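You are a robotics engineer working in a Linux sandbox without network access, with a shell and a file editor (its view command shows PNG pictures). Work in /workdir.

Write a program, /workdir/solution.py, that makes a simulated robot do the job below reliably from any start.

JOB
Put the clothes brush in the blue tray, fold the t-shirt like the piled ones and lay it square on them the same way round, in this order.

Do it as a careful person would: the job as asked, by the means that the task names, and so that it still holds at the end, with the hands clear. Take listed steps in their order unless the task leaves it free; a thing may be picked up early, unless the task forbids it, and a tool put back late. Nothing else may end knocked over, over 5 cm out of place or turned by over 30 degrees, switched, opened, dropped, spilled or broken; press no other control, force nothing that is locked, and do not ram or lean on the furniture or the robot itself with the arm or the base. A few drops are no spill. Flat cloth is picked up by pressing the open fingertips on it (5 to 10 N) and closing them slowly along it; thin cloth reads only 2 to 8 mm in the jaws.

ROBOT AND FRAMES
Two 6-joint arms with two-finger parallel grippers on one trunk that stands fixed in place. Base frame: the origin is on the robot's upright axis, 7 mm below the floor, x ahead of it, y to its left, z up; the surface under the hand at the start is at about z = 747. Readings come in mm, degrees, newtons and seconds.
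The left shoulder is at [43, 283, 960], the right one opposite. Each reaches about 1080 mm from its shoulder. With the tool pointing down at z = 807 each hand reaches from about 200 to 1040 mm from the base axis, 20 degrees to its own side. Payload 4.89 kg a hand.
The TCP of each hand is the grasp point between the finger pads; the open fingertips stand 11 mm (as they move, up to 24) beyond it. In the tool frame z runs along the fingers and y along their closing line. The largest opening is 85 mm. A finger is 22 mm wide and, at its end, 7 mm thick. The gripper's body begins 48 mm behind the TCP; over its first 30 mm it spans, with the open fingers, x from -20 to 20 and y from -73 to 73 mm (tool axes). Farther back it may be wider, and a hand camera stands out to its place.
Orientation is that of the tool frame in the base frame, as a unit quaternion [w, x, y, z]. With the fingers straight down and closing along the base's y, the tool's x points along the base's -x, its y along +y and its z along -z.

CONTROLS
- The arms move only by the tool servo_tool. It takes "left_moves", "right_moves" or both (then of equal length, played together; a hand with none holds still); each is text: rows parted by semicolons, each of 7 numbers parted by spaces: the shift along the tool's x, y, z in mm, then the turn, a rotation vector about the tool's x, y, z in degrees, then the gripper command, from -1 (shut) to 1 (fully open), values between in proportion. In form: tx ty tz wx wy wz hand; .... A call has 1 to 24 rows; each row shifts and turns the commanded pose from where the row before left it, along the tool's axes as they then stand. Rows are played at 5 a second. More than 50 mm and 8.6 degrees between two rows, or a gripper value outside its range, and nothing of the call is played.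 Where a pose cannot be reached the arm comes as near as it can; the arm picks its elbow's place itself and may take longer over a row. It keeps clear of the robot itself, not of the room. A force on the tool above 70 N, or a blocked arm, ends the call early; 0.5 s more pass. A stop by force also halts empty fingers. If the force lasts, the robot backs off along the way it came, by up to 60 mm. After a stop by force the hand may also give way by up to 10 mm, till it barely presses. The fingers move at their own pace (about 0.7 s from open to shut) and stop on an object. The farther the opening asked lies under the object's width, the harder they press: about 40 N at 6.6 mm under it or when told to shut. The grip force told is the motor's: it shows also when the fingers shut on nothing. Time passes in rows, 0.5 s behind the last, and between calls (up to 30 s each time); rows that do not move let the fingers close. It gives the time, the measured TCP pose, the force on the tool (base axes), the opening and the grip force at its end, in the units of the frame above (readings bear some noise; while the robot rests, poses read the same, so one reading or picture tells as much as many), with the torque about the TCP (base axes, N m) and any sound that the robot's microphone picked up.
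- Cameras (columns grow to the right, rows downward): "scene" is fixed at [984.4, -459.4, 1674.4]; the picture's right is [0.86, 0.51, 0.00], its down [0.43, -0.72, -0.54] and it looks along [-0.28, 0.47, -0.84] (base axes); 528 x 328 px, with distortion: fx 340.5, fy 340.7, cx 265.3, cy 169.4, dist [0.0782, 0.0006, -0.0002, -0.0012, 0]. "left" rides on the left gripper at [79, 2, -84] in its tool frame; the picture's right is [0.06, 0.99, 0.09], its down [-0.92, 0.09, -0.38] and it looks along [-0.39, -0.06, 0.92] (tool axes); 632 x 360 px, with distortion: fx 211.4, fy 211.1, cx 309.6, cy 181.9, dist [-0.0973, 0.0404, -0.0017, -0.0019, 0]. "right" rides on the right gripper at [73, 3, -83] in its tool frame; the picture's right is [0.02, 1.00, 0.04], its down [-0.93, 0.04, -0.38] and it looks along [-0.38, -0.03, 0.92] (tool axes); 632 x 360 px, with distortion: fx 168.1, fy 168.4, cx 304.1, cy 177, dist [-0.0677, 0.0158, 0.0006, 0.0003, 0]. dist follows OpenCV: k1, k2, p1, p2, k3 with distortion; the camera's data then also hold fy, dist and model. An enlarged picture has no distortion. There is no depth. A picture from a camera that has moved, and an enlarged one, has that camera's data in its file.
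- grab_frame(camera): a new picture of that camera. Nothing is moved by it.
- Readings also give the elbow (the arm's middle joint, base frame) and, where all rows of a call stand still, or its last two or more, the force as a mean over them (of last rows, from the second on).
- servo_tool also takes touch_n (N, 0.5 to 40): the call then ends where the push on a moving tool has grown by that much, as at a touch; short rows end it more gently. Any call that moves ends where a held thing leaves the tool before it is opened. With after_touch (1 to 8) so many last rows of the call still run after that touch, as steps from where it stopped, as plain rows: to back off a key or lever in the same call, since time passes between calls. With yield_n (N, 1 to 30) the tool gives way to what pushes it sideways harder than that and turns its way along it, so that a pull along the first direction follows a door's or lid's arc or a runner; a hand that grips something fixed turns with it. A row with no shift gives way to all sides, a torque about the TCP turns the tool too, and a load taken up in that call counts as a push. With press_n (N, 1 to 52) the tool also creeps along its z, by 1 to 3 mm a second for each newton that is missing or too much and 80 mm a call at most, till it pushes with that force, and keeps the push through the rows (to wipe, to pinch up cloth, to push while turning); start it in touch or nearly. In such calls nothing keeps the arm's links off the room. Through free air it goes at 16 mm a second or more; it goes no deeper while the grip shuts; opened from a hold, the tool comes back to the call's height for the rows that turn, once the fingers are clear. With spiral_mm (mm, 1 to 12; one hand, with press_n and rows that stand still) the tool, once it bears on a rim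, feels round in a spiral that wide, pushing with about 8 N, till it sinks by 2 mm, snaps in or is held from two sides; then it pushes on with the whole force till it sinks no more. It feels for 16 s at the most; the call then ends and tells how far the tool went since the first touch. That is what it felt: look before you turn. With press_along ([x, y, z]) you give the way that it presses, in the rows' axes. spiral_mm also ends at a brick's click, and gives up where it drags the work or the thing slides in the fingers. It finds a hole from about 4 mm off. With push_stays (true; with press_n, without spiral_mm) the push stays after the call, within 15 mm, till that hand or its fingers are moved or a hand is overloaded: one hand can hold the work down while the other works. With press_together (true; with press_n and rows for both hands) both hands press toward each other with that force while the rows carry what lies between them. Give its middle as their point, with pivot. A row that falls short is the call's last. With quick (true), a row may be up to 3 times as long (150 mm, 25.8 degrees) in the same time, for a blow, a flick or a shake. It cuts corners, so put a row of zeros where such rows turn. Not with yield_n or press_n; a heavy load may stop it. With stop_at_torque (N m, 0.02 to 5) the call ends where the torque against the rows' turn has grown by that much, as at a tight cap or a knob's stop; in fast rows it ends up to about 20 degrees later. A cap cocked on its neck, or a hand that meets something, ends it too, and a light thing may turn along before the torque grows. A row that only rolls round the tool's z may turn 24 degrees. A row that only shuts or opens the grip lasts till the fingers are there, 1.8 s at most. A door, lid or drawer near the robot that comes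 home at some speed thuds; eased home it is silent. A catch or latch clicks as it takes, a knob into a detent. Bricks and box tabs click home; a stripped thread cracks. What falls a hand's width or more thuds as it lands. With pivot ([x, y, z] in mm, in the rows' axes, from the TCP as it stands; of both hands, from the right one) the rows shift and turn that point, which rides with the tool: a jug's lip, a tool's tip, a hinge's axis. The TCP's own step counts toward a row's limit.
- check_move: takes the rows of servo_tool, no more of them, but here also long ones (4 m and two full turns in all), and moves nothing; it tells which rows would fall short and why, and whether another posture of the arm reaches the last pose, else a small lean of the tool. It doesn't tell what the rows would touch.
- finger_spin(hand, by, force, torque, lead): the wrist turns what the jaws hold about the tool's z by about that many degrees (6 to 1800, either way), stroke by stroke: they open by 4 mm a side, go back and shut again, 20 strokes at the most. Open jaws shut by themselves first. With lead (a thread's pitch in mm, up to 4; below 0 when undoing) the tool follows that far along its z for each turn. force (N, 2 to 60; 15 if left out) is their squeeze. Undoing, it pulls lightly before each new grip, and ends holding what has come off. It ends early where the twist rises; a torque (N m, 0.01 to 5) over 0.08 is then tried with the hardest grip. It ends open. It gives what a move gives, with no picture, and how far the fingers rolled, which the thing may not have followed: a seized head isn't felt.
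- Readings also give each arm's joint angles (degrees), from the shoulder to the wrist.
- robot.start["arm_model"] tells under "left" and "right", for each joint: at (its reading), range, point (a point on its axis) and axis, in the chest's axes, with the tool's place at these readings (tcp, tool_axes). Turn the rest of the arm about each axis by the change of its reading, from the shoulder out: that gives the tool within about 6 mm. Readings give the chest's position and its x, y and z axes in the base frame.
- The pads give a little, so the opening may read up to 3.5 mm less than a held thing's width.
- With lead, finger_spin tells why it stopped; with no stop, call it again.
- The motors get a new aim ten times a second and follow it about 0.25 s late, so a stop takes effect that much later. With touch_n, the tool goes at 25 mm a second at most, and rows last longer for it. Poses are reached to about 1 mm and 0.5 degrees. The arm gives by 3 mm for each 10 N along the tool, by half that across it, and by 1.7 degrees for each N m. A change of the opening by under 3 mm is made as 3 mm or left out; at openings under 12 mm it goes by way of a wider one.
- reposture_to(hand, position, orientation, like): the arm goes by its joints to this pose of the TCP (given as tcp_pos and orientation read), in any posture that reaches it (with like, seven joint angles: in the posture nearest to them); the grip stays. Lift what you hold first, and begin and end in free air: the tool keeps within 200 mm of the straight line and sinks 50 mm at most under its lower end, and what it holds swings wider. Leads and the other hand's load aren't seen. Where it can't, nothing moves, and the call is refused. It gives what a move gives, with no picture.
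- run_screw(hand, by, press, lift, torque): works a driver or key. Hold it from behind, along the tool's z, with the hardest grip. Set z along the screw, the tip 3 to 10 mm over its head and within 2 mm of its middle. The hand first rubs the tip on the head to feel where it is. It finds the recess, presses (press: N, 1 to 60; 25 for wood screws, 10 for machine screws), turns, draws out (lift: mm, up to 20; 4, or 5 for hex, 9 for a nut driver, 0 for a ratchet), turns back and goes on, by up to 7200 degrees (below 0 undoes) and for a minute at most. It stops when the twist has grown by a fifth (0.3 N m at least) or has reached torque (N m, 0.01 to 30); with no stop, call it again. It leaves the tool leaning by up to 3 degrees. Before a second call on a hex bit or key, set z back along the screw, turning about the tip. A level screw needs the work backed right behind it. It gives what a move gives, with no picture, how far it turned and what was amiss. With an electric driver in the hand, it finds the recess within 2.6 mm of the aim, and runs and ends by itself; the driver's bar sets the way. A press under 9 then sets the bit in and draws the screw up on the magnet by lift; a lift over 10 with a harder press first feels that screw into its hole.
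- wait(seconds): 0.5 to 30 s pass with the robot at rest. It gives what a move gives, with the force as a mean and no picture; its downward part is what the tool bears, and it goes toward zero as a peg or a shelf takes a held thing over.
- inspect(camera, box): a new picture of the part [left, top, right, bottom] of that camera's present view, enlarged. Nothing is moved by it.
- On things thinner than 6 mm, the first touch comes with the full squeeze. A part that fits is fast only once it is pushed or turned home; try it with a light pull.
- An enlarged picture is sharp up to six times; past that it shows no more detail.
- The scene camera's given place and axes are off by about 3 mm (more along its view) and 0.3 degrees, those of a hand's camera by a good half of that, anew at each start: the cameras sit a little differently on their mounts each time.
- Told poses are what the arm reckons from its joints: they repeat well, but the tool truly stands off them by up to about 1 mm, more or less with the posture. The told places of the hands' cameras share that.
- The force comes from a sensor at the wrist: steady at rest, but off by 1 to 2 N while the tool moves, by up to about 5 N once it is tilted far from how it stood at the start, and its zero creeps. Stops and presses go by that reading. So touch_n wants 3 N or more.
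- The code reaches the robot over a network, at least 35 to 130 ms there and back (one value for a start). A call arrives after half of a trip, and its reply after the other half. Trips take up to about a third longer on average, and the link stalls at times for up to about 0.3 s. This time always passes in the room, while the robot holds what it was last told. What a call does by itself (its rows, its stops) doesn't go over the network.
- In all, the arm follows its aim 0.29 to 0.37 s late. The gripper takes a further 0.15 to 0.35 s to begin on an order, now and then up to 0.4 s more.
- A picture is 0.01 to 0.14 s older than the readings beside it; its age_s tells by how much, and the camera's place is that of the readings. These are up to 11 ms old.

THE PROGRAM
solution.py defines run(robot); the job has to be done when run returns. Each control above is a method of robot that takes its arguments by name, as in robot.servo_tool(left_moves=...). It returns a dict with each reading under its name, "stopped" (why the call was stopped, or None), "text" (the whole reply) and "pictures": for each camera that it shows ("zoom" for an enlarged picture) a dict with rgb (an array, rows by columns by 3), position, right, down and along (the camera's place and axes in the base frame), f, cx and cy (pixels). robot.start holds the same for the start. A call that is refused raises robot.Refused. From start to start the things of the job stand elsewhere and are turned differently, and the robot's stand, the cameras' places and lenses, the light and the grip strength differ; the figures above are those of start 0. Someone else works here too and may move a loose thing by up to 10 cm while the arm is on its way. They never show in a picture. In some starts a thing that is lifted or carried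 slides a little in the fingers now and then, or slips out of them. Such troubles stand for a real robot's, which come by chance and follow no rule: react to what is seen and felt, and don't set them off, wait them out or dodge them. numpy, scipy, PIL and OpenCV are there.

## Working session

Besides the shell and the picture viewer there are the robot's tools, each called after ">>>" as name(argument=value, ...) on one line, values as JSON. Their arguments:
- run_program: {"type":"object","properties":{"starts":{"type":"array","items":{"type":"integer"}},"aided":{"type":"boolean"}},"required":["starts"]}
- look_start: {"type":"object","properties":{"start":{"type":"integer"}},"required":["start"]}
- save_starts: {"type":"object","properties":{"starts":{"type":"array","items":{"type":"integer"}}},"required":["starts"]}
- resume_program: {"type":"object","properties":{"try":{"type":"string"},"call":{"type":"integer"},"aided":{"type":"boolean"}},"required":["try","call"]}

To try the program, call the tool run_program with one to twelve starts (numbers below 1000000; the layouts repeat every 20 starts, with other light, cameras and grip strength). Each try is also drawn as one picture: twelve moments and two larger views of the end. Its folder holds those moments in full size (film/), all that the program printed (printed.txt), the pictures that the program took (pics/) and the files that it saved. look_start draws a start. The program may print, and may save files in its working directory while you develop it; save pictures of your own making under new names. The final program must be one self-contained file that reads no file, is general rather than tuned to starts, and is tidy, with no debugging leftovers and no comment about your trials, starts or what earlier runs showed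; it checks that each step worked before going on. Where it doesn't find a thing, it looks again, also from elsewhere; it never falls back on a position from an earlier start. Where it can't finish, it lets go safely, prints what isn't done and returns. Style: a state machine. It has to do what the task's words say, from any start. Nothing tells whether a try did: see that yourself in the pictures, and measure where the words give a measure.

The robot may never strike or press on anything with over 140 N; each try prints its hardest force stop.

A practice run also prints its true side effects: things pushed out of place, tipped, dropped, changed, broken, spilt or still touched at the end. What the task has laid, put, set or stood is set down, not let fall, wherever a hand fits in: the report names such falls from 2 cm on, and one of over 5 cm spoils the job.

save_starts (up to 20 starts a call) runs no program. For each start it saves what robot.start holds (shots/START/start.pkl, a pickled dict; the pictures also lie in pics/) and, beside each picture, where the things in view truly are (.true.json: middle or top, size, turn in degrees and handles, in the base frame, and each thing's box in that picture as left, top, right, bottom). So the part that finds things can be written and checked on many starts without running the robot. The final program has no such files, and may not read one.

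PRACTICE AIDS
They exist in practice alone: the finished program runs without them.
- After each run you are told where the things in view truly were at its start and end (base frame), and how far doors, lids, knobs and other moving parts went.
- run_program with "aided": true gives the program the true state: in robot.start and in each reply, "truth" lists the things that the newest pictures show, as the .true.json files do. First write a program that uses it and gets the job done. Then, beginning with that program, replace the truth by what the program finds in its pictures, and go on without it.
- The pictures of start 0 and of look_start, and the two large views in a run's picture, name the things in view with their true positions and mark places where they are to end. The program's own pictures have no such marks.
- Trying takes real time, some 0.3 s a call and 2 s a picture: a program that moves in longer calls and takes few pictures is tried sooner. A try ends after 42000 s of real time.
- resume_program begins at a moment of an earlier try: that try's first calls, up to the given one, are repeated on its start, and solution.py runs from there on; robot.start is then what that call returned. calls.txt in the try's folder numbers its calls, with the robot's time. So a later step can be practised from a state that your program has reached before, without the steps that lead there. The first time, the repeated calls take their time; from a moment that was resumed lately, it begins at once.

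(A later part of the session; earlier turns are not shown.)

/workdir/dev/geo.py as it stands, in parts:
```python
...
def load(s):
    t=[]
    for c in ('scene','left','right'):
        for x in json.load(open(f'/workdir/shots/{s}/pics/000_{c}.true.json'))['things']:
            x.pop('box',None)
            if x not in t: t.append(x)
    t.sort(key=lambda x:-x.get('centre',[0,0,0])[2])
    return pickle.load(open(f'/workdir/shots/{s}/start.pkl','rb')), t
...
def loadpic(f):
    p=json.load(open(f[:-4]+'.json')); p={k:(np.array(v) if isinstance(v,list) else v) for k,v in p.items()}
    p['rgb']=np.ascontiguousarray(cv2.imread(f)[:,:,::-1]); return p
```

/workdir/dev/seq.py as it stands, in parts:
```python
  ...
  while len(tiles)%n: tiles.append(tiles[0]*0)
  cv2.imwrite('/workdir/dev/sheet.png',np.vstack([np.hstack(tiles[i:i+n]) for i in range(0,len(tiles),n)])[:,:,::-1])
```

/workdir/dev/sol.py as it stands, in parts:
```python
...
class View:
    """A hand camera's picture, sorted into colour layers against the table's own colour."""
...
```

>>> run_program(starts=[600,601,602,603,604,605,606,607,608,611,613,615])

```text
start 600: the program ran to its end; ended at 220 s after 136 calls; force stops 0; side effects: none; picture: runs/025_start600/film.png
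truly, at the start (base frame, mm): clothes brush middle [637.0, -349.0, 764.0], turned -18.0 degrees; blue tray top [901.0, 373.0, 751.0], turned -109.0 degrees; yellow t-shirt middle [725.0, -48.0, 750.0], its own corners (two of the hem, then the upper outer ends) [[484.0, 137.0, 749.0], [463.0, -222.0, 749.0], [719.0, -144.0, 757.0], [876.0, 208.0, 749.0]], the middle of its top edge [949.0, -74.0, 749.0], 93% lying open; folded yellow t-shirt middle [624.0, 350.0, 799.0], turned -79.0 degrees; folded yellow t-shirt middle [630.0, 349.0, 778.0], turned -78.0 degrees; folded yellow t-shirt middle [635.0, 356.0, 757.0], turned -81.0 degrees
truly, at the end (base frame, mm): clothes brush middle [901.0, 373.0, 769.0], turned 71.0 degrees; blue tray top [901.0, 373.0, 751.0], turned -109.0 degrees; yellow t-shirt middle [622.0, 347.0, 823.0], its own corners (two of the hem, then the upper outer ends) [[704.0, 397.0, 814.0], [725.0, 341.0, 816.0], [663.0, 374.0, 827.0], [671.0, 317.0, 830.0]], the middle of its top edge [744.0, 369.0, 808.0], 28% lying open
truly, parts that move: brown carton back bottom flap turns from 90 (shut) to 0 (open) degrees: 0 at the start, 0 to 0 on the way, 0 at the end

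start 601: the program ran to its end; ended at 180 s after 112 calls; force stops 0; side effects: none; picture: runs/025_start601/film.png
truly, at the start (base frame, mm): clothes brush middle [291.0, -325.0, 751.0], turned -26.0 degrees; blue tray top [641.0, 346.0, 738.0], turned -107.0 degrees; yellow t-shirt middle [484.0, -92.0, 737.0], its own corners (two of the hem, then the upper outer ends) [[231.0, 101.0, 736.0], [224.0, -263.0, 736.0], [610.0, -361.0, 736.0], [530.0, -5.0, 747.0]], the middle of its top edge [710.0, -89.0, 736.0], 98% lying open; blue tray middle [641.0, 346.0, 746.0], turned -107.0 degrees; folded yellow t-shirt middle [395.0, 313.0, 786.0], turned -114.0 degrees; folded yellow t-shirt middle [394.0, 306.0, 765.0], turned -113.0 degrees; folded yellow t-shirt middle [402.0, 311.0, 744.0], turned -115.0 degrees
truly, at the end (base frame, mm): clothes brush middle [641.0, 348.0, 756.0], turned -107.0 degrees; blue tray top [641.0, 346.0, 738.0], turned -107.0 degrees; yellow t-shirt middle [392.0, 316.0, 811.0], its own corners (two of the hem, then the upper outer ends) [[493.0, 327.0, 798.0], [470.0, 255.0, 804.0], [445.0, 327.0, 802.0], [418.0, 264.0, 815.0]], the middle of its top edge [501.0, 259.0, 797.0], 27% lying open; red tape gun middle [406.0, 690.0, 763.0], turned -24.0 degrees
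truly, parts that move: brown carton back top flap turns from 90 (shut) to 0 (open) degrees: 0 at the start, 0 to 0 on the way, 0 at the end

start 602: the program ran to its end; ended at 171 s after 104 calls; force stops 0; side effects: none; picture: runs/025_start602/film.png
truly, at the start (base frame, mm): clothes brush middle [415.0, -359.0, 760.0], turned -31.0 degrees; blue tray top [744.0, 349.0, 747.0], turned -97.0 degrees; yellow t-shirt middle [580.0, -91.0, 745.0], its own corners (two of the hem, then the upper outer ends) [[322.0, 91.0, 744.0], [319.0, -273.0, 745.0], [724.0, -288.0, 761.0], [710.0, 179.0, 745.0]], the middle of its top edge [801.0, -98.0, 744.0], 100% lying open; blue tray middle [744.0, 349.0, 754.0], turned -97.0 degrees; folded yellow t-shirt middle [473.0, 331.0, 794.0], turned -80.0 degrees; folded yellow t-shirt middle [479.0, 330.0, 773.0], turned -79.0 degrees; folded yellow t-shirt middle [484.0, 337.0, 753.0], turned -82.0 degrees; red tape gun middle [478.0, 583.0, 771.0], turned -16.0 degrees
truly, at the end (base frame, mm): clothes brush middle [742.0, 350.0, 765.0], turned 82.0 degrees; blue tray top [744.0, 349.0, 747.0], turned -97.0 degrees; yellow t-shirt middle [472.0, 327.0, 821.0], its own corners (two of the hem, then the upper outer ends) [[562.0, 373.0, 812.0], [565.0, 308.0, 808.0], [505.0, 355.0, 820.0], [523.0, 280.0, 833.0]], the middle of its top edge [588.0, 333.0, 807.0], 26% lying open; red tape gun middle [478.0, 583.0, 771.0], turned -16.0 degrees
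truly, parts that move: brown carton right wall turns from 90 (shut) to 0 (open) degrees: 2 at the start, 2 to 2 on the way, 2 at the end; brown carton right top flap turns from 90 (shut) to 0 (open) degrees: -0 at the start, -0 to -0 on the way, -0 at the end; brown carton back wall turns from 90 (shut) to 0 (open) degrees: 178 at the start, 178 to 178 on the way, 178 at the end; brown carton back top flap turns from 90 (shut) to 0 (open) degrees: 0 at the start, 0 to 0 on the way, 0 at the end; brown carton back bottom flap turns from 90 (shut) to 0 (open) degrees: 0 at the start, 0 to 0 on the way, 0 at the end

start 603: the program ran to its end; ended at 195 s after 160 calls; force stops 0; side effects: none; picture: runs/025_start603/film.png
truly, at the start (base frame, mm): clothes brush middle [592.0, -329.0, 759.0], turned 4.0 degrees; blue tray top [745.0, 353.0, 745.0], turned -80.0 degrees; yellow t-shirt middle [635.0, -106.0, 744.0], its own corners (two of the hem, then the upper outer ends) [[357.0, 38.0, 743.0], [401.0, -322.0, 744.0], [739.0, -219.0, 772.0], [732.0, 174.0, 743.0]], the middle of its top edge [858.0, -86.0, 743.0], 98% lying open; folded yellow t-shirt middle [501.0, 292.0, 793.0], turned -71.0 degrees; folded yellow t-shirt middle [507.0, 293.0, 772.0], turned -70.0 degrees; folded yellow t-shirt middle [511.0, 300.0, 751.0], turned -72.0 degrees; blue tray middle [745.0, 353.0, 753.0], turned -80.0 degrees
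truly, at the end (base frame, mm): clothes brush middle [592.0, -329.0, 759.0], turned 4.0 degrees; blue tray top [745.0, 353.0, 745.0], turned -80.0 degrees; yellow t-shirt middle [635.0, -106.0, 744.0], its own corners (two of the hem, then the upper outer ends) [[357.0, 38.0, 743.0], [401.0, -322.0, 744.0], [739.0, -219.0, 772.0], [732.0, 174.0, 743.0]], the middle of its top edge [858.0, -86.0, 743.0], 98% lying open; red tape gun middle [495.0, 601.0, 770.0], turned 27.0 degrees
aim_at_brush: the brush isn't under the hand
aim_at_brush: the brush isn't under the hand
aim_at_brush: the brush isn't under the hand
aim_at_brush: the brush isn't under the hand
aim_at_brush: the brush isn't under the hand
aim_at_brush: the brush isn't under the hand
aim_at_brush: the brush isn't under the hand
aim_at_brush: the brush isn't under the hand
aim_at_brush: the brush isn't under the hand
Stopped: too many steps went wrong. Not done: put the brush in the tray, fold the t-shirt, lay it square on the pile.

start 604: the program ran to its end; ended at 191 s after 143 calls; force stops 0; side effects: none; picture: runs/025_start604/film.png
truly, at the start (base frame, mm): clothes brush middle [508.0, -327.0, 762.0], turned 164.0 degrees; blue tray top [699.0, 394.0, 749.0], turned -73.0 degrees; yellow t-shirt middle [550.0, -46.0, 748.0], its own corners (two of the hem, then the upper outer ends) [[394.0, 40.0, 769.0], [285.0, -221.0, 747.0], [670.0, -322.0, 747.0], [681.0, 227.0, 747.0]], the middle of its top edge [773.0, -49.0, 746.0], 100% lying open; folded yellow t-shirt middle [426.0, 337.0, 797.0], turned -87.0 degrees; folded yellow t-shirt middle [432.0, 335.0, 776.0], turned -86.0 degrees; folded yellow t-shirt middle [437.0, 340.0, 755.0], turned -88.0 degrees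; blue tray middle [699.0, 394.0, 757.0], turned -73.0 degrees
truly, at the end (base frame, mm): clothes brush middle [508.0, -327.0, 762.0], turned 164.0 degrees; blue tray top [699.0, 394.0, 749.0], turned -73.0 degrees; yellow t-shirt middle [550.0, -46.0, 748.0], its own corners (two of the hem, then the upper outer ends) [[394.0, 40.0, 769.0], [285.0, -221.0, 747.0], [670.0, -322.0, 747.0], [681.0, 227.0, 747.0]], the middle of its top edge [773.0, -49.0, 746.0], 100% lying open
aim_at_brush: the brush isn't under the hand
aim_at_brush: the brush isn't under the hand
aim_at_brush: the brush isn't under the hand
aim_at_brush: the brush isn't under the hand
aim_at_brush: the brush isn't under the hand
aim_at_brush: the brush isn't under the hand
grasp_brush: the brush is no longer where I aimed
aim_at_brush: the brush isn't under the hand
aim_at_brush: the brush isn't under the hand
Stopped: too many steps went wrong. Not done: put the brush in the tray, fold the t-shirt, lay it square on the pile.

start 605: the program ran to its end; ended at 177 s after 111 calls; force stops 0; side effects: none; picture: runs/025_start605/film.png
truly, at the start (base frame, mm): clothes brush middle [475.0, -207.0, 767.0], turned 19.0 degrees; blue tray top [632.0, 501.0, 754.0], turned -77.0 degrees; yellow t-shirt middle [518.0, 45.0, 752.0], its own corners (two of the hem, then the upper outer ends) [[245.0, 201.0, 751.0], [281.0, -162.0, 752.0], [679.0, -208.0, 751.0], [625.0, 324.0, 757.0]], the middle of its top edge [692.0, 52.0, 771.0], 99% lying open; blue tray middle [632.0, 501.0, 761.0], turned -77.0 degrees; folded yellow t-shirt middle [345.0, 429.0, 801.0], turned -89.0 degrees; folded yellow t-shirt middle [348.0, 420.0, 780.0], turned -88.0 degrees; folded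 yellow t-shirt middle [353.0, 425.0, 760.0], turned -90.0 degrees
truly, at the end (base frame, mm): clothes brush middle [628.0, 495.0, 772.0], turned -77.0 degrees; blue tray top [632.0, 501.0, 754.0], turned -77.0 degrees; yellow t-shirt middle [332.0, 429.0, 824.0], its own corners (two of the hem, then the upper outer ends) [[424.0, 460.0, 818.0], [424.0, 410.0, 816.0], [388.0, 449.0, 820.0], [383.0, 388.0, 836.0]], the middle of its top edge [452.0, 450.0, 813.0], 27% lying open
truly, parts that move: brown carton back wall turns from 90 (shut) to 0 (open) degrees: 178 at the start, 178 to 178 on the way, 178 at the end; brown carton back bottom flap turns from 90 (shut) to 0 (open) degrees: 0 at the start, 0 to 0 on the way, 0 at the end

start 606: the program ran to its end; ended at 169 s after 102 calls; force stops 0; side effects: none; picture: runs/025_start606/film.png
truly, at the start (base frame, mm): clothes brush middle [530.0, -329.0, 753.0], turned -16.0 degrees; blue tray top [672.0, 417.0, 739.0], turned -81.0 degrees; yellow t-shirt middle [551.0, -49.0, 738.0], its own corners (two of the hem, then the upper outer ends) [[271.0, 100.0, 737.0], [345.0, -206.0, 737.0], [708.0, -307.0, 736.0], [645.0, 237.0, 737.0]], the middle of its top edge [772.0, -24.0, 737.0], 100% lying open; blue tray middle [672.0, 417.0, 747.0], turned -81.0 degrees; folded yellow t-shirt middle [430.0, 349.0, 787.0], turned -91.0 degrees; folded yellow t-shirt middle [433.0, 338.0, 766.0], turned -90.0 degrees; folded yellow t-shirt middle [438.0, 342.0, 745.0], turned -92.0 degrees
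truly, at the end (base frame, mm): clothes brush middle [677.0, 419.0, 758.0], turned -81.0 degrees; blue tray top [672.0, 417.0, 739.0], turned -81.0 degrees; yellow t-shirt middle [431.0, 347.0, 812.0], its own corners (two of the hem, then the upper outer ends) [[535.0, 402.0, 800.0], [528.0, 298.0, 801.0], [491.0, 375.0, 802.0], [479.0, 321.0, 823.0]], the middle of its top edge [544.0, 338.0, 799.0], 27% lying open; red tape gun middle [393.0, 640.0, 764.0], turned 42.0 degrees
truly, parts that move: brown carton right wall turns from 90 (shut) to 0 (open) degrees: 2 at the start, 2 to 2 on the way, 2 at the end; brown carton back top flap turns from 90 (shut) to 0 (open) degrees: 0 at the start, 0 to 0 on the way, 0 at the end; brown carton back wall turns from 90 (shut) to 0 (open) degrees: 178 at the start, 178 to 178 on the way, 178 at the end; brown carton right bottom flap turns from 90 (shut) to 0 (open) degrees: -0 at the start, -0 to -0 on the way, -0 at the end

start 607: the program ran to its end; ended at 188 s after 112 calls; force stops 0; side effects: none; picture: runs/025_start607/film.png
truly, at the start (base frame, mm): clothes brush middle [387.0, -285.0, 755.0], turned 22.0 degrees; blue tray top [650.0, 372.0, 742.0], turned -98.0 degrees; yellow t-shirt middle [508.0, -37.0, 741.0], its own corners (two of the hem, then the upper outer ends) [[240.0, 135.0, 741.0], [437.0, -142.0, 759.0], [627.0, -313.0, 739.0], [628.0, 235.0, 740.0]], the middle of its top edge [724.0, -40.0, 739.0], 94% lying open; blue tray middle [650.0, 372.0, 750.0], turned -98.0 degrees; folded yellow t-shirt middle [409.0, 359.0, 789.0], turned -90.0 degrees; folded yellow t-shirt middle [415.0, 354.0, 769.0], turned -88.0 degrees; folded yellow t-shirt middle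 [417.0, 358.0, 748.0], turned -91.0 degrees
truly, at the end (base frame, mm): clothes brush middle [650.0, 372.0, 760.0], turned -98.0 degrees; blue tray top [650.0, 372.0, 742.0], turned -98.0 degrees; yellow t-shirt middle [395.0, 357.0, 815.0], its own corners (two of the hem, then the upper outer ends) [[475.0, 391.0, 812.0], [491.0, 336.0, 809.0], [436.0, 400.0, 809.0], [446.0, 302.0, 822.0]], the middle of its top edge [525.0, 358.0, 801.0], 26% lying open; red tape gun middle [375.0, 677.0, 767.0], turned -11.0 degrees
truly, parts that move: brown carton right bottom flap turns from 90 (shut) to 0 (open) degrees: -0 at the start, -0 to -0 on the way, -0 at the end; brown carton back top flap turns from 90 (shut) to 0 (open) degrees: 0 at the start, 0 to 0 on the way, 0 at the end; brown carton back wall turns from 90 (shut) to 0 (open) degrees: 178 at the start, 178 to 178 on the way, 178 at the end; brown carton back bottom flap turns from 90 (shut) to 0 (open) degrees: 0 at the start, 0 to 0 on the way, 0 at the end

start 608: the program ran to its end; ended at 216 s after 132 calls; force stops 0; side effects: none; picture: runs/025_start608/film.png
truly, at the start (base frame, mm): clothes brush middle [407.0, -338.0, 754.0], turned 4.0 degrees; blue tray top [725.0, 383.0, 741.0], turned -100.0 degrees; yellow t-shirt middle [569.0, -64.0, 740.0], its own corners (two of the hem, then the upper outer ends) [[307.0, 100.0, 738.0], [322.0, -261.0, 739.0], [598.0, -174.0, 746.0], [691.0, 207.0, 739.0]], the middle of its top edge [795.0, -65.0, 738.0], 97% lying open; folded yellow t-shirt middle [488.0, 343.0, 789.0], turned -76.0 degrees; folded yellow t-shirt middle [494.0, 343.0, 768.0], turned -75.0 degrees; folded yellow t-shirt middle [499.0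, 351.0, 747.0], turned -78.0 degrees; blue tray middle [725.0, 383.0, 749.0], turned -100.0 degrees
truly, at the end (base frame, mm): clothes brush middle [723.0, 385.0, 759.0], turned 80.0 degrees; blue tray top [725.0, 383.0, 741.0], turned -100.0 degrees; yellow t-shirt middle [483.0, 343.0, 814.0], its own corners (two of the hem, then the upper outer ends) [[564.0, 407.0, 805.0], [580.0, 342.0, 805.0], [523.0, 370.0, 808.0], [555.0, 344.0, 820.0]], the middle of its top edge [594.0, 368.0, 801.0], 27% lying open; red tape gun middle [463.0, 709.0, 766.0], turned -33.0 degrees
truly, parts that move: brown carton back top flap turns from 90 (shut) to 0 (open) degrees: 0 at the start, 0 to 0 on the way, 0 at the end; brown carton back wall turns from 90 (shut) to 0 (open) degrees: 178 at the start, 178 to 178 on the way, 178 at the end; brown carton back bottom flap turns from 90 (shut) to 0 (open) degrees: 0 at the start, 0 to 0 on the way, 0 at the end
carry_brush: stopped in row 3 (left hand): the held thing left the tool; the commanded pose is now the measured one

start 611: the program ran to its end; ended at 182 s after 111 calls; force stops 0; side effects: none; picture: runs/025_start611/film.png
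truly, at the start (base frame, mm): clothes brush middle [367.0, -206.0, 754.0], turned -9.0 degrees; blue tray top [692.0, 428.0, 741.0], turned -95.0 degrees; yellow t-shirt middle [529.0, 21.0, 739.0], its own corners (two of the hem, then the upper outer ends) [[269.0, 203.0, 738.0], [408.0, -15.0, 751.0], [650.0, -257.0, 739.0], [656.0, 291.0, 739.0]], the middle of its top edge [750.0, 16.0, 738.0], 100% lying open; folded yellow t-shirt middle [421.0, 418.0, 789.0], turned -115.0 degrees; folded yellow t-shirt middle [420.0, 412.0, 768.0], turned -114.0 degrees; folded yellow t-shirt middle [428.0, 417.0, 747.0], turned -117.0 degrees; blue tray middle [692.0, 428.0, 749.0], turned -95.0 degrees
truly, at the end (base frame, mm): clothes brush middle [693.0, 430.0, 759.0], turned 85.0 degrees; blue tray top [692.0, 428.0, 741.0], turned -95.0 degrees; yellow t-shirt middle [409.0, 423.0, 813.0], its own corners (two of the hem, then the upper outer ends) [[536.0, 430.0, 803.0], [478.0, 328.0, 809.0], [462.0, 428.0, 804.0], [436.0, 380.0, 808.0]], the middle of its top edge [514.0, 354.0, 801.0], 29% lying open; red tape gun middle [448.0, 707.0, 766.0], turned 11.0 degrees

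start 613: the program ran to its end; ended at 182 s after 111 calls; force stops 0; side effects: none; picture: runs/025_start613/film.png
truly, at the start (base frame, mm): clothes brush middle [335.0, -276.0, 766.0], turned 7.0 degrees; blue tray top [706.0, 414.0, 753.0], turned -88.0 degrees; yellow t-shirt middle [505.0, -19.0, 752.0], its own corners (two of the hem, then the upper outer ends) [[264.0, 180.0, 751.0], [236.0, -183.0, 751.0], [537.0, -154.0, 772.0], [658.0, 238.0, 751.0]], the middle of its top edge [728.0, -45.0, 751.0], 99% lying open; folded yellow t-shirt middle [449.0, 433.0, 801.0], turned -112.0 degrees; folded yellow t-shirt middle [448.0, 420.0, 780.0], turned -110.0 degrees; folded yellow t-shirt middle [455.0, 426.0, 759.0], turned -113.0 degrees; blue tray middle [706.0, 414.0, 761.0], turned -88.0 degrees
truly, at the end (base frame, mm): clothes brush middle [703.0, 418.0, 771.0], turned 92.0 degrees; blue tray top [706.0, 414.0, 753.0], turned -88.0 degrees; yellow t-shirt middle [445.0, 440.0, 825.0], its own corners (two of the hem, then the upper outer ends) [[550.0, 455.0, 818.0], [532.0, 394.0, 816.0], [481.0, 427.0, 827.0], [485.0, 381.0, 836.0]], the middle of its top edge [554.0, 380.0, 813.0], 26% lying open
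truly, parts that move: brown carton right wall turns from 90 (shut) to 0 (open) degrees: 2 at the start, 2 to 2 on the way, 2 at the end; brown carton back top flap turns from 90 (shut) to 0 (open) degrees: 0 at the start, 0 to 0 on the way, 0 at the end; brown carton back wall turns from 90 (shut) to 0 (open) degrees: 178 at the start, 178 to 178 on the way, 178 at the end; brown carton back bottom flap turns from 90 (shut) to 0 (open) degrees: 0 at the start, 0 to 0 on the way, 0 at the end

start 615: the program ran to its end; ended at 194 s after 115 calls; force stops 0; side effects: none; picture: runs/025_start615/film.png
truly, at the start (base frame, mm): clothes brush middle [492.0, -333.0, 758.0], turned -19.0 degrees; blue tray top [841.0, 328.0, 744.0], turned -96.0 degrees; yellow t-shirt middle [632.0, -71.0, 743.0], its own corners (two of the hem, then the upper outer ends) [[539.0, 49.0, 757.0], [350.0, -219.0, 743.0], [725.0, -356.0, 743.0], [786.0, 189.0, 742.0]], the middle of its top edge [852.0, -94.0, 742.0], 100% lying open; folded yellow t-shirt middle [566.0, 385.0, 792.0], turned -95.0 degrees; folded yellow t-shirt middle [572.0, 380.0, 771.0], turned -94.0 degrees; folded yellow t-shirt middle [574.0, 384.0, 750.0], turned -96.0 degrees
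truly, at the end (base frame, mm): clothes brush middle [846.0, 327.0, 763.0], turned 83.0 degrees; blue tray top [841.0, 328.0, 744.0], turned -96.0 degrees; yellow t-shirt middle [566.0, 376.0, 821.0], its own corners (two of the hem, then the upper outer ends) [[657.0, 392.0, 808.0], [668.0, 344.0, 807.0], [627.0, 418.0, 827.0], [605.0, 344.0, 834.0]], the middle of its top edge [686.0, 360.0, 799.0], 25% lying open
truly, parts that move: brown carton right top flap turns from 90 (shut) to 0 (open) degrees: -0 at the start, -0 to -0 on the way, -0 at the end; brown carton right wall turns from 90 (shut) to 0 (open) degrees: 2 at the start, 2 to 2 on the way, 2 at the end; brown carton back top flap turns from 90 (shut) to 0 (open) degrees: 0 at the start, 0 to 0 on the way, 0 at the end; brown carton back wall turns from 90 (shut) to 0 (open) degrees: 178 at the start, 178 to 178 on the way, 178 at the end; brown carton back bottom flap turns from 90 (shut) to 0 (open) degrees: 0 at the start, 0 to 0 on the way, 0 at the end
```

```bash
cd /workdir; ls runs/025_start603/pics | grep png | tr '\n' ' '; ls runs/025_start604/pics | grep png| tr '\n' ' '; head -30 runs/025_start603/calls.txt | cut -c1-200; cat runs/025_start603/pics/021_left.json; cd dev; cat > v1.py <<'E'
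from sol import *
import geo,glob,sys
rows=[]
for s in (603,604):
    fs=sorted(glob.glob(f'../runs/025_start{s}/pics/*.png'))
    hov=[f for f in fs if ('left' in f or 'right' in f) and '000_' not in f][0]; i=fs.index(hov)
    for f in (fs[i-1],hov):
        p=geo.loadpic(f); v=View(p,None)
        a=cv2.resize(p['rgb'],(632,360)); b=cv2.resize(np.dstack([v.layers['brown'],v.layers['yellow'],v.layers['blue']])*255,(632,360)).astype('u1')
        rows.append(np.hstack([a,b]))
cv2.imwrite('sheet.png',np.vstack(rows)[:,:,::-1])
E
python3 v1.py
```

```text
000_left.png 000_right.png 000_scene.png 003_left.png 004_right.png 014_left.png 018_zoom.png 022_left.png 025_left.png 030_left.png 033_left.png 034_right.png 038_zoom.png 042_left.png 045_left.png 050_zoom.png 053_left.png 054_right.png 058_zoom.png 062_left.png 065_left.png 070_left.png 073_left.png 074_right.png 078_zoom.png 082_left.png 085_left.png 090_zoom.png 093_left.png 094_right.png 098_zoom.png 102_left.png 105_left.png 110_left.png 113_left.png 114_right.png 118_zoom.png 121_left.png 125_left.png 129_zoom.png 133_left.png 134_right.png 137_zoom.png 141_left.png 144_left.png 148_left.png 152_left.png 153_right.png 156_zoom.png 160_left.png 163_left.png 167_zoom.png 171_left.png 172_right.png 175_zoom.png 179_left.png 182_left.png 000_left.png 000_right.png 000_scene.png 003_zoom.png 004_zoom.png 014_zoom.png 018_zoom.png 022_left.png 027_zoom.png 030_zoom.png 031_zoom.png 035_zoom.png 039_left.png 044_zoom.png 047_zoom.png 048_zoom.png 052_zoom.png 056_left.png 059_left.png 064_zoom.png 067_zoom.png 068_zoom.png 072_zoom.png 076_left.png 079_left.png 084_zoom.png 087_zoom.png 088_zoom.png 092_zoom.png 096_left.png 101_zoom.png 104_zoom.png 105_zoom.png 109_zoom.png 113_left.png 116_left.png 121_zoom.png 124_zoom.png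 125_zoom.png 128_zoom.png 132_left.png 135_left.png 137_left.png 142_zoom.png 145_zoom.png 149_left.png 153_zoom.png 157_zoom.png 158_zoom.png 161_zoom.png 164_left.png 1 0.1 s check_move
2 2.4 s servo_tool
3 2.4 s grab_frame
4 2.5 s grab_frame
5 3.0 s check_move
6 5.9 s servo_tool
7 8.6 s servo_tool
8 12.5 s servo_tool
9 13.6 s servo_tool
10 13.7 s check_move
11 17.1 s servo_tool
12 17.2 s grab_frame
13 17.4 s check_move
14 20.9 s servo_tool
15 20.9 s inspect
16 21.1 s check_move
17 26.6 s servo_tool
18 26.7 s grab_frame
19 26.9 s check_move
20 28.2 s servo_tool
21 28.2 s grab_frame
22 29.7 s wait
23 29.8 s check_move
24 33.8 s servo_tool
25 33.9 s grab_frame
26 34.1 s check_move
27 37.4 s servo_tool
28 37.4 s grab_frame
29 37.5 s grab_frame
30 37.7 s check_movecat: runs/025_start603/pics/021_left.json: No such file or directory
```

View /workdir/dev/sheet.png

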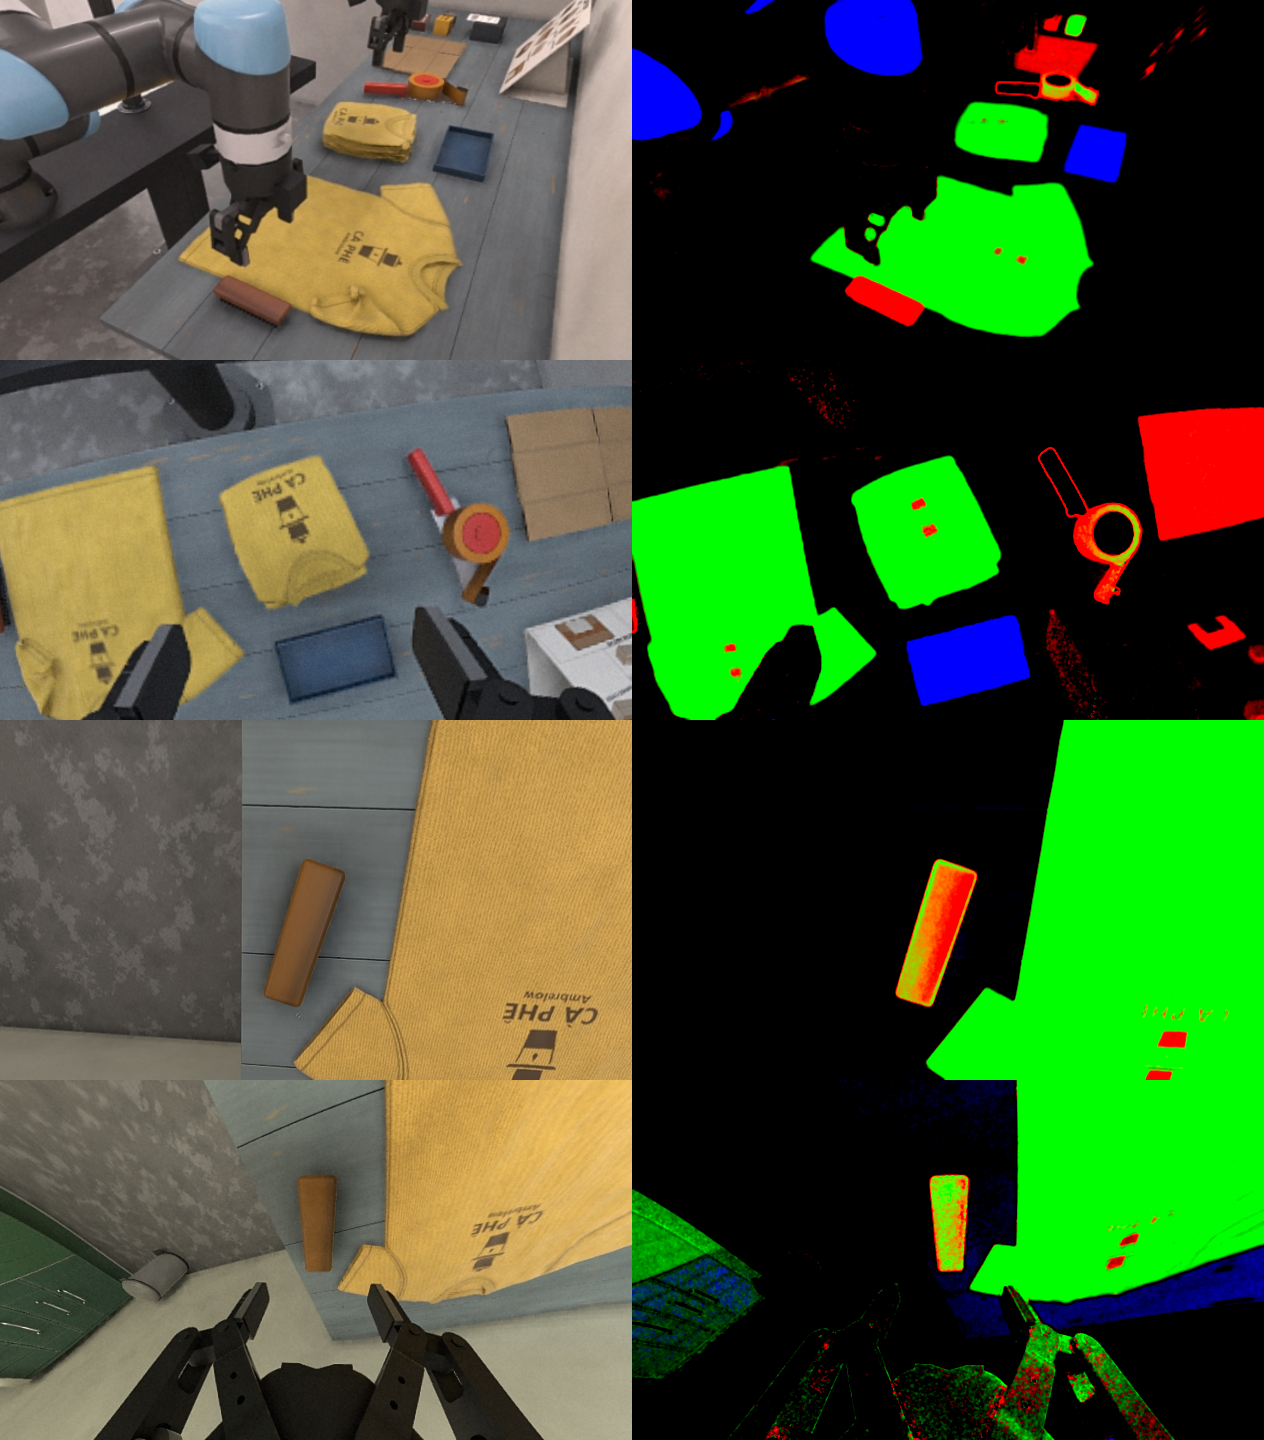

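```bash
cd /workdir/dev; cat > v1.py <<'E'
from sol import *
import geo,glob,sys
rows=[]
for f in sys.argv[1:]:
        p=geo.loadpic(f); v=View(p,None); print(f,p['rgb'].shape,p['f'],p.get('dist'))
        a=cv2.resize(p['rgb'],(632,360)); b=cv2.resize(np.dstack([v.layers['brown'],v.layers['yellow'],v.layers['blue']])*255,(632,360)).astype('u1')
        rows.append(np.hstack([a,b]))
cv2.imwrite('sheet.png',np.vstack(rows)[:,:,::-1])
E
python3 v1.py ../runs/025_start603/pics/0{18,22,25}*.png
```

```text
../runs/025_start603/pics/018_zoom.png (357, 632, 3) 355.8 None
../runs/025_start603/pics/022_left.png (360, 632, 3) 316.7 [-0.0859 -0.0059 -0.0006 -0.0013  0.    ]
../runs/025_start603/pics/025_left.png (360, 632, 3) 316.7 [-0.0859 -0.0059 -0.0006 -0.0013  0.    ]
```

View /workdir/dev/sheet.png

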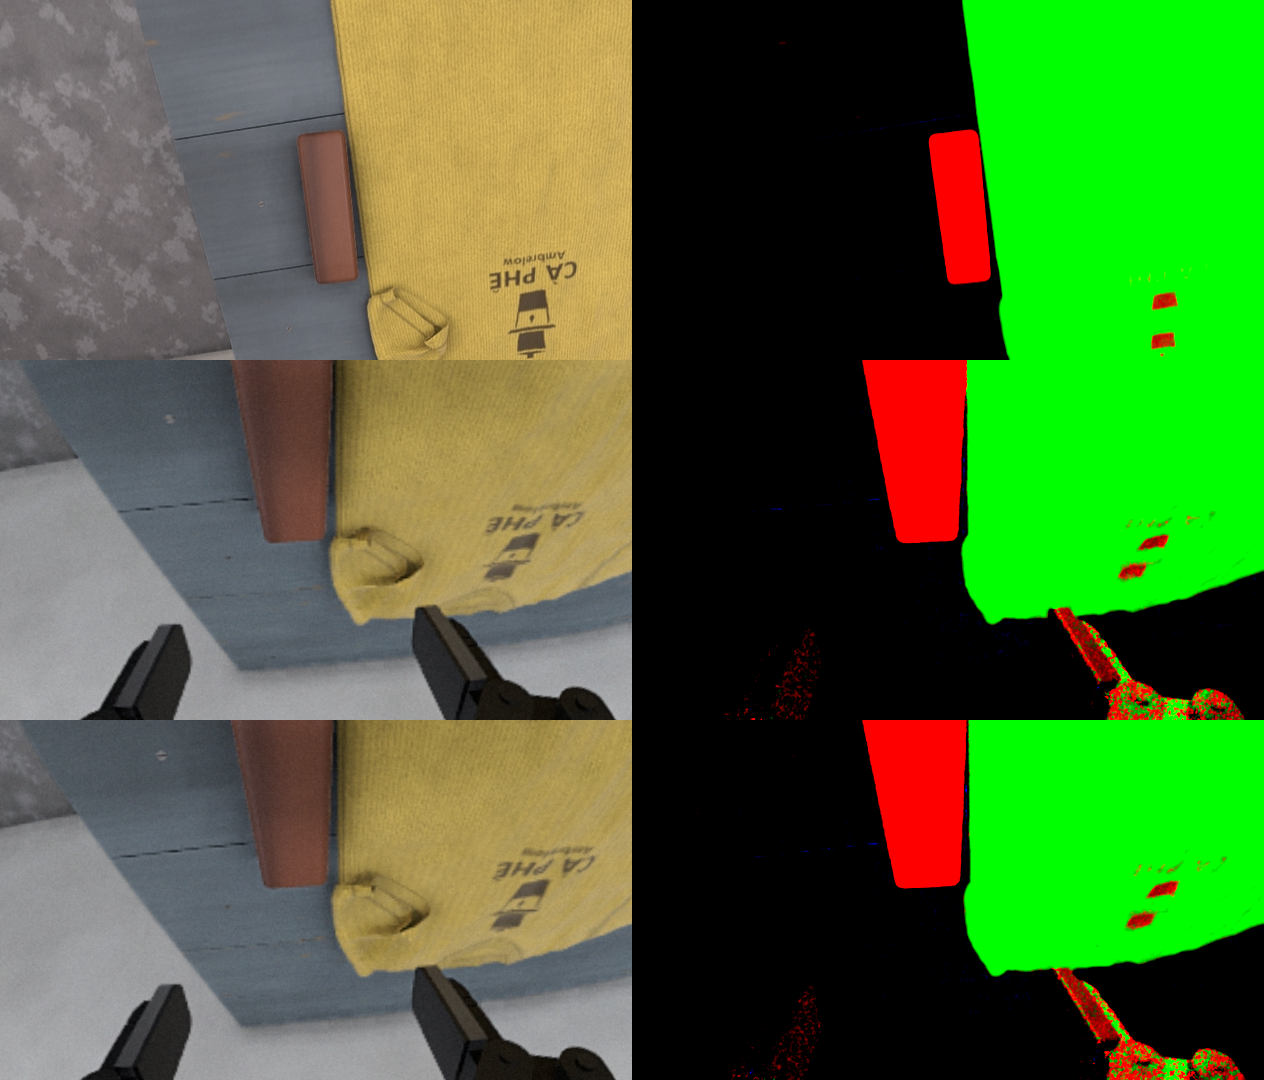

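>>> save_starts(starts=[1000,1001,1002,1003,1004,1005,1006,1007,1008,1009,1010,1011,1012,1013,1014,1015,1016,1017,1018,1019])

```text
shots/1000: start.pkl, pics/000_scene.true.json, pics/000_right.true.json, pics/000_left.true.json
shots/1001: start.pkl, pics/000_scene.true.json, pics/000_right.true.json, pics/000_left.true.json
shots/1002: start.pkl, pics/000_scene.true.json, pics/000_right.true.json, pics/000_left.true.json
shots/1003: start.pkl, pics/000_scene.true.json, pics/000_right.true.json, pics/000_left.true.json
shots/1004: start.pkl, pics/000_scene.true.json, pics/000_right.true.json, pics/000_left.true.json
shots/1005: start.pkl, pics/000_scene.true.json, pics/000_right.true.json, pics/000_left.true.json
shots/1006: start.pkl, pics/000_scene.true.json, pics/000_right.true.json, pics/000_left.true.json
shots/1007: start.pkl, pics/000_scene.true.json, pics/000_right.true.json, pics/000_left.true.json
shots/1008: start.pkl, pics/000_scene.true.json, pics/000_right.true.json, pics/000_left.true.json
shots/1009: start.pkl, pics/000_scene.true.json, pics/000_right.true.json, pics/000_left.true.json
shots/1010: start.pkl, pics/000_scene.true.json, pics/000_right.true.json, pics/000_left.true.json
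shots/1011: start.pkl, pics/000_scene.true.json, pics/000_right.true.json, pics/000_left.true.json
shots/1012: start.pkl, pics/000_scene.true.json, pics/000_right.true.json, pics/000_left.true.json
shots/1013: start.pkl, pics/000_scene.true.json, pics/000_right.true.json, pics/000_left.true.json
shots/1014: start.pkl, pics/000_scene.true.json, pics/000_right.true.json, pics/000_left.true.json
shots/1015: start.pkl, pics/000_scene.true.json, pics/000_right.true.json, pics/000_left.true.json
shots/1016: start.pkl, pics/000_scene.true.json, pics/000_right.true.json, pics/000_left.true.json
shots/1017: start.pkl, pics/000_scene.true.json, pics/000_right.true.json, pics/000_left.true.json
shots/1018: start.pkl, pics/000_scene.true.json, pics/000_right.true.json, pics/000_left.true.json
shots/1019: start.pkl, pics/000_scene.true.json, pics/000_right.true.json, pics/000_left.true.json
```

```bash
cd /workdir; ls shots | wc -l; ls shots/1000 shots/1000/pics; cat dev/geo.py; python3 -c "
import json
for t in json.load(open('shots/1000/pics/000_scene.true.json')): print(t)" | cut -c1-330
```

```text
60
shots/1000:
pics
start.pkl

shots/1000/pics:
000_left.json
000_left.png
000_left.true.json
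000_right.json
000_right.png
000_right.true.json
000_scene.json
000_scene.png
000_scene.true.json
import numpy as np, cv2, pickle, json
def project(pic, P):
    P=np.asarray(P,float); d=P-np.asarray(pic['position'])
    z=d@np.asarray(pic['along']); zz=np.maximum(z,1e-3)
    x=d@np.asarray(pic['right'])/zz; y=d@np.asarray(pic['down'])/zz
    ok=z>1
    if pic.get('dist') is not None:
        k1,k2,p1,p2,k3=pic['dist']; r=x*x+y*y
        ok&=(1+3*k1*r+5*k2*r*r+7*k3*r**3>0.05)&(r<9)
        g=1+k1*r+k2*r*r+k3*r**3
        x,y=x*g+2*p1*x*y+p2*(r+2*x*x), y*g+p1*(r+2*y*y)+2*p2*x*y
    u=pic['f']*x+pic['cx']; v=pic.get('fy',pic['f'])*y+pic['cy']
    return np.where(ok,u,-1e3),np.where(ok,v,-1e3)
def ortho(pic,z,x0=150,x1=1100,y0=-600,y1=650,res=2):
    xs=np.arange(x1,x0,-res); ys=np.arange(y1,y0,-res)
    X,Y=np.meshgrid(xs,ys,indexing='ij')
    u,v=project(pic,np.stack([X,Y,np.full(X.shape,z)],-1))
    return cv2.remap(np.ascontiguousarray(pic['rgb']),u.astype('f4'),v.astype('f4'),cv2.INTER_LINEAR)
def load(s):
    t=[]
    for c in ('scene','left','right'):
        for x in json.load(open(f'/workdir/shots/{s}/pics/000_{c}.true.json'))['things']:
            x.pop('box',None)
            if x not in t: t.append(x)
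    t.sort(key=lambda x:-x.get('centre',[0,0,0])[2])
    return pickle.load(open(f'/workdir/shots/{s}/start.pkl','rb')), t
def truth(t):
    g=lambda n:([x for x in t if x['name']==n and 'centre' in x]+[None])[0]
    return g('clothes brush'),g('yellow t-shirt'),g('folded yellow t-shirt'),g('blue tray')
import glob,os
def loadpic(f):
    p=json.load(open(f[:-4]+'.json')); p={k:(np.array(v) if isinstance(v,list) else v) for k,v in p.items()}
    p['rgb']=np.ascontiguousarray(cv2.imread(f)[:,:,::-1]); return p
time_s
things
```

>>> save_starts(starts=[1020,1021,1022,1023,1024,1025,1026,1027,1028,1029,1030,1031,1032,1033,1034,1035,1036,1037,1038,1039])

```text
shots/1020: start.pkl, pics/000_scene.true.json, pics/000_right.true.json, pics/000_left.true.json
shots/1021: start.pkl, pics/000_scene.true.json, pics/000_right.true.json, pics/000_left.true.json
shots/1022: start.pkl, pics/000_scene.true.json, pics/000_right.true.json, pics/000_left.true.json
shots/1023: start.pkl, pics/000_scene.true.json, pics/000_right.true.json, pics/000_left.true.json
shots/1024: start.pkl, pics/000_scene.true.json, pics/000_right.true.json, pics/000_left.true.json
shots/1025: start.pkl, pics/000_scene.true.json, pics/000_right.true.json, pics/000_left.true.json
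shots/1026: start.pkl, pics/000_scene.true.json, pics/000_right.true.json, pics/000_left.true.json
shots/1027: start.pkl, pics/000_scene.true.json, pics/000_right.true.json, pics/000_left.true.json
shots/1028: start.pkl, pics/000_scene.true.json, pics/000_right.true.json, pics/000_left.true.json
shots/1029: start.pkl, pics/000_scene.true.json, pics/000_right.true.json, pics/000_left.true.json
shots/1030: start.pkl, pics/000_scene.true.json, pics/000_right.true.json, pics/000_left.true.json
shots/1031: start.pkl, pics/000_scene.true.json, pics/000_right.true.json, pics/000_left.true.json
shots/1032: start.pkl, pics/000_scene.true.json, pics/000_right.true.json, pics/000_left.true.json
shots/1033: start.pkl, pics/000_scene.true.json, pics/000_right.true.json, pics/000_left.true.json
shots/1034: start.pkl, pics/000_scene.true.json, pics/000_right.true.json, pics/000_left.true.json
shots/1035: start.pkl, pics/000_scene.true.json, pics/000_right.true.json, pics/000_left.true.json
shots/1036: start.pkl, pics/000_scene.true.json, pics/000_right.true.json, pics/000_left.true.json
shots/1037: start.pkl, pics/000_scene.true.json, pics/000_right.true.json, pics/000_left.true.json
shots/1038: start.pkl, pics/000_scene.true.json, pics/000_right.true.json, pics/000_left.true.json
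shots/1039: start.pkl, pics/000_scene.true.json, pics/000_right.true.json, pics/000_left.true.json
```

>>> save_starts(starts=[1040,1041,1042,1043,1044,1045,1046,1047,1048,1049,1050,1051,1052,1053,1054,1055,1056,1057,1058,1059])

```text
shots/1040: start.pkl, pics/000_scene.true.json, pics/000_right.true.json, pics/000_left.true.json
shots/1041: start.pkl, pics/000_scene.true.json, pics/000_right.true.json, pics/000_left.true.json
shots/1042: start.pkl, pics/000_scene.true.json, pics/000_right.true.json, pics/000_left.true.json
shots/1043: start.pkl, pics/000_scene.true.json, pics/000_right.true.json, pics/000_left.true.json
shots/1044: start.pkl, pics/000_scene.true.json, pics/000_right.true.json, pics/000_left.true.json
shots/1045: start.pkl, pics/000_scene.true.json, pics/000_right.true.json, pics/000_left.true.json
shots/1046: start.pkl, pics/000_scene.true.json, pics/000_right.true.json, pics/000_left.true.json
shots/1047: start.pkl, pics/000_scene.true.json, pics/000_right.true.json, pics/000_left.true.json
shots/1048: start.pkl, pics/000_scene.true.json, pics/000_right.true.json, pics/000_left.true.json
shots/1049: start.pkl, pics/000_scene.true.json, pics/000_right.true.json, pics/000_left.true.json
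shots/1050: start.pkl, pics/000_scene.true.json, pics/000_right.true.json, pics/000_left.true.json
shots/1051: start.pkl, pics/000_scene.true.json, pics/000_right.true.json, pics/000_left.true.json
shots/1052: start.pkl, pics/000_scene.true.json, pics/000_right.true.json, pics/000_left.true.json
shots/1053: start.pkl, pics/000_scene.true.json, pics/000_right.true.json, pics/000_left.true.json
shots/1054: start.pkl, pics/000_scene.true.json, pics/000_right.true.json, pics/000_left.true.json
shots/1055: start.pkl, pics/000_scene.true.json, pics/000_right.true.json, pics/000_left.true.json
shots/1056: start.pkl, pics/000_scene.true.json, pics/000_right.true.json, pics/000_left.true.json
shots/1057: start.pkl, pics/000_scene.true.json, pics/000_right.true.json, pics/000_left.true.json
shots/1058: start.pkl, pics/000_scene.true.json, pics/000_right.true.json, pics/000_left.true.json
shots/1059: start.pkl, pics/000_scene.true.json, pics/000_right.true.json, pics/000_left.true.json
```

>>> save_starts(starts=[1060,1061,1062,1063,1064,1065,1066,1067,1068,1069,1070,1071,1072,1073,1074,1075,1076,1077,1078,1079])

```text
shots/1060: start.pkl, pics/000_scene.true.json, pics/000_right.true.json, pics/000_left.true.json
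shots/1061: start.pkl, pics/000_scene.true.json, pics/000_right.true.json, pics/000_left.true.json
shots/1062: start.pkl, pics/000_scene.true.json, pics/000_right.true.json, pics/000_left.true.json
shots/1063: start.pkl, pics/000_scene.true.json, pics/000_right.true.json, pics/000_left.true.json
shots/1064: start.pkl, pics/000_scene.true.json, pics/000_right.true.json, pics/000_left.true.json
shots/1065: start.pkl, pics/000_scene.true.json, pics/000_right.true.json, pics/000_left.true.json
shots/1066: start.pkl, pics/000_scene.true.json, pics/000_right.true.json, pics/000_left.true.json
shots/1067: start.pkl, pics/000_scene.true.json, pics/000_right.true.json, pics/000_left.true.json
shots/1068: start.pkl, pics/000_scene.true.json, pics/000_right.true.json, pics/000_left.true.json
shots/1069: start.pkl, pics/000_scene.true.json, pics/000_right.true.json, pics/000_left.true.json
shots/1070: start.pkl, pics/000_scene.true.json, pics/000_right.true.json, pics/000_left.true.json
shots/1071: start.pkl, pics/000_scene.true.json, pics/000_right.true.json, pics/000_left.true.json
shots/1072: start.pkl, pics/000_scene.true.json, pics/000_right.true.json, pics/000_left.true.json
shots/1073: start.pkl, pics/000_scene.true.json, pics/000_right.true.json, pics/000_left.true.json
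shots/1074: start.pkl, pics/000_scene.true.json, pics/000_right.true.json, pics/000_left.true.json
shots/1075: start.pkl, pics/000_scene.true.json, pics/000_right.true.json, pics/000_left.true.json
shots/1076: start.pkl, pics/000_scene.true.json, pics/000_right.true.json, pics/000_left.true.json
shots/1077: start.pkl, pics/000_scene.true.json, pics/000_right.true.json, pics/000_left.true.json
shots/1078: start.pkl, pics/000_scene.true.json, pics/000_right.true.json, pics/000_left.true.json
shots/1079: start.pkl, pics/000_scene.true.json, pics/000_right.true.json, pics/000_left.true.json
```

>>> save_starts(starts=[1080,1081,1082,1083,1084,1085,1086,1087,1088,1089,1090,1091,1092,1093,1094,1095,1096,1097,1098,1099])

```text
shots/1080: start.pkl, pics/000_scene.true.json, pics/000_right.true.json, pics/000_left.true.json
shots/1081: start.pkl, pics/000_scene.true.json, pics/000_right.true.json, pics/000_left.true.json
shots/1082: start.pkl, pics/000_scene.true.json, pics/000_right.true.json, pics/000_left.true.json
shots/1083: start.pkl, pics/000_scene.true.json, pics/000_right.true.json, pics/000_left.true.json
shots/1084: start.pkl, pics/000_scene.true.json, pics/000_right.true.json, pics/000_left.true.json
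shots/1085: start.pkl, pics/000_scene.true.json, pics/000_right.true.json, pics/000_left.true.json
shots/1086: start.pkl, pics/000_scene.true.json, pics/000_right.true.json, pics/000_left.true.json
shots/1087: start.pkl, pics/000_scene.true.json, pics/000_right.true.json, pics/000_left.true.json
shots/1088: start.pkl, pics/000_scene.true.json, pics/000_right.true.json, pics/000_left.true.json
shots/1089: start.pkl, pics/000_scene.true.json, pics/000_right.true.json, pics/000_left.true.json
shots/1090: start.pkl, pics/000_scene.true.json, pics/000_right.true.json, pics/000_left.true.json
shots/1091: start.pkl, pics/000_scene.true.json, pics/000_right.true.json, pics/000_left.true.json
shots/1092: start.pkl, pics/000_scene.true.json, pics/000_right.true.json, pics/000_left.true.json
shots/1093: start.pkl, pics/000_scene.true.json, pics/000_right.true.json, pics/000_left.true.json
shots/1094: start.pkl, pics/000_scene.true.json, pics/000_right.true.json, pics/000_left.true.json
shots/1095: start.pkl, pics/000_scene.true.json, pics/000_right.true.json, pics/000_left.true.json
shots/1096: start.pkl, pics/000_scene.true.json, pics/000_right.true.json, pics/000_left.true.json
shots/1097: start.pkl, pics/000_scene.true.json, pics/000_right.true.json, pics/000_left.true.json
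shots/1098: start.pkl, pics/000_scene.true.json, pics/000_right.true.json, pics/000_left.true.json
shots/1099: start.pkl, pics/000_scene.true.json, pics/000_right.true.json, pics/000_left.true.json
```

>>> save_starts(starts=[1100,1101,1102,1103,1104,1105,1106,1107,1108,1109,1110,1111,1112,1113,1114,1115,1116,1117,1118,1119])

```text
shots/1100: start.pkl, pics/000_scene.true.json, pics/000_right.true.json, pics/000_left.true.json
shots/1101: start.pkl, pics/000_scene.true.json, pics/000_right.true.json, pics/000_left.true.json
shots/1102: start.pkl, pics/000_scene.true.json, pics/000_right.true.json, pics/000_left.true.json
shots/1103: start.pkl, pics/000_scene.true.json, pics/000_right.true.json, pics/000_left.true.json
shots/1104: start.pkl, pics/000_scene.true.json, pics/000_right.true.json, pics/000_left.true.json
shots/1105: start.pkl, pics/000_scene.true.json, pics/000_right.true.json, pics/000_left.true.json
shots/1106: start.pkl, pics/000_scene.true.json, pics/000_right.true.json, pics/000_left.true.json
shots/1107: start.pkl, pics/000_scene.true.json, pics/000_right.true.json, pics/000_left.true.json
shots/1108: start.pkl, pics/000_scene.true.json, pics/000_right.true.json, pics/000_left.true.json
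shots/1109: start.pkl, pics/000_scene.true.json, pics/000_right.true.json, pics/000_left.true.json
shots/1110: start.pkl, pics/000_scene.true.json, pics/000_right.true.json, pics/000_left.true.json
shots/1111: start.pkl, pics/000_scene.true.json, pics/000_right.true.json, pics/000_left.true.json
shots/1112: start.pkl, pics/000_scene.true.json, pics/000_right.true.json, pics/000_left.true.json
shots/1113: start.pkl, pics/000_scene.true.json, pics/000_right.true.json, pics/000_left.true.json
shots/1114: start.pkl, pics/000_scene.true.json, pics/000_right.true.json, pics/000_left.true.json
shots/1115: start.pkl, pics/000_scene.true.json, pics/000_right.true.json, pics/000_left.true.json
shots/1116: start.pkl, pics/000_scene.true.json, pics/000_right.true.json, pics/000_left.true.json
shots/1117: start.pkl, pics/000_scene.true.json, pics/000_right.true.json, pics/000_left.true.json
shots/1118: start.pkl, pics/000_scene.true.json, pics/000_right.true.json, pics/000_left.true.json
shots/1119: start.pkl, pics/000_scene.true.json, pics/000_right.true.json, pics/000_left.true.json
```

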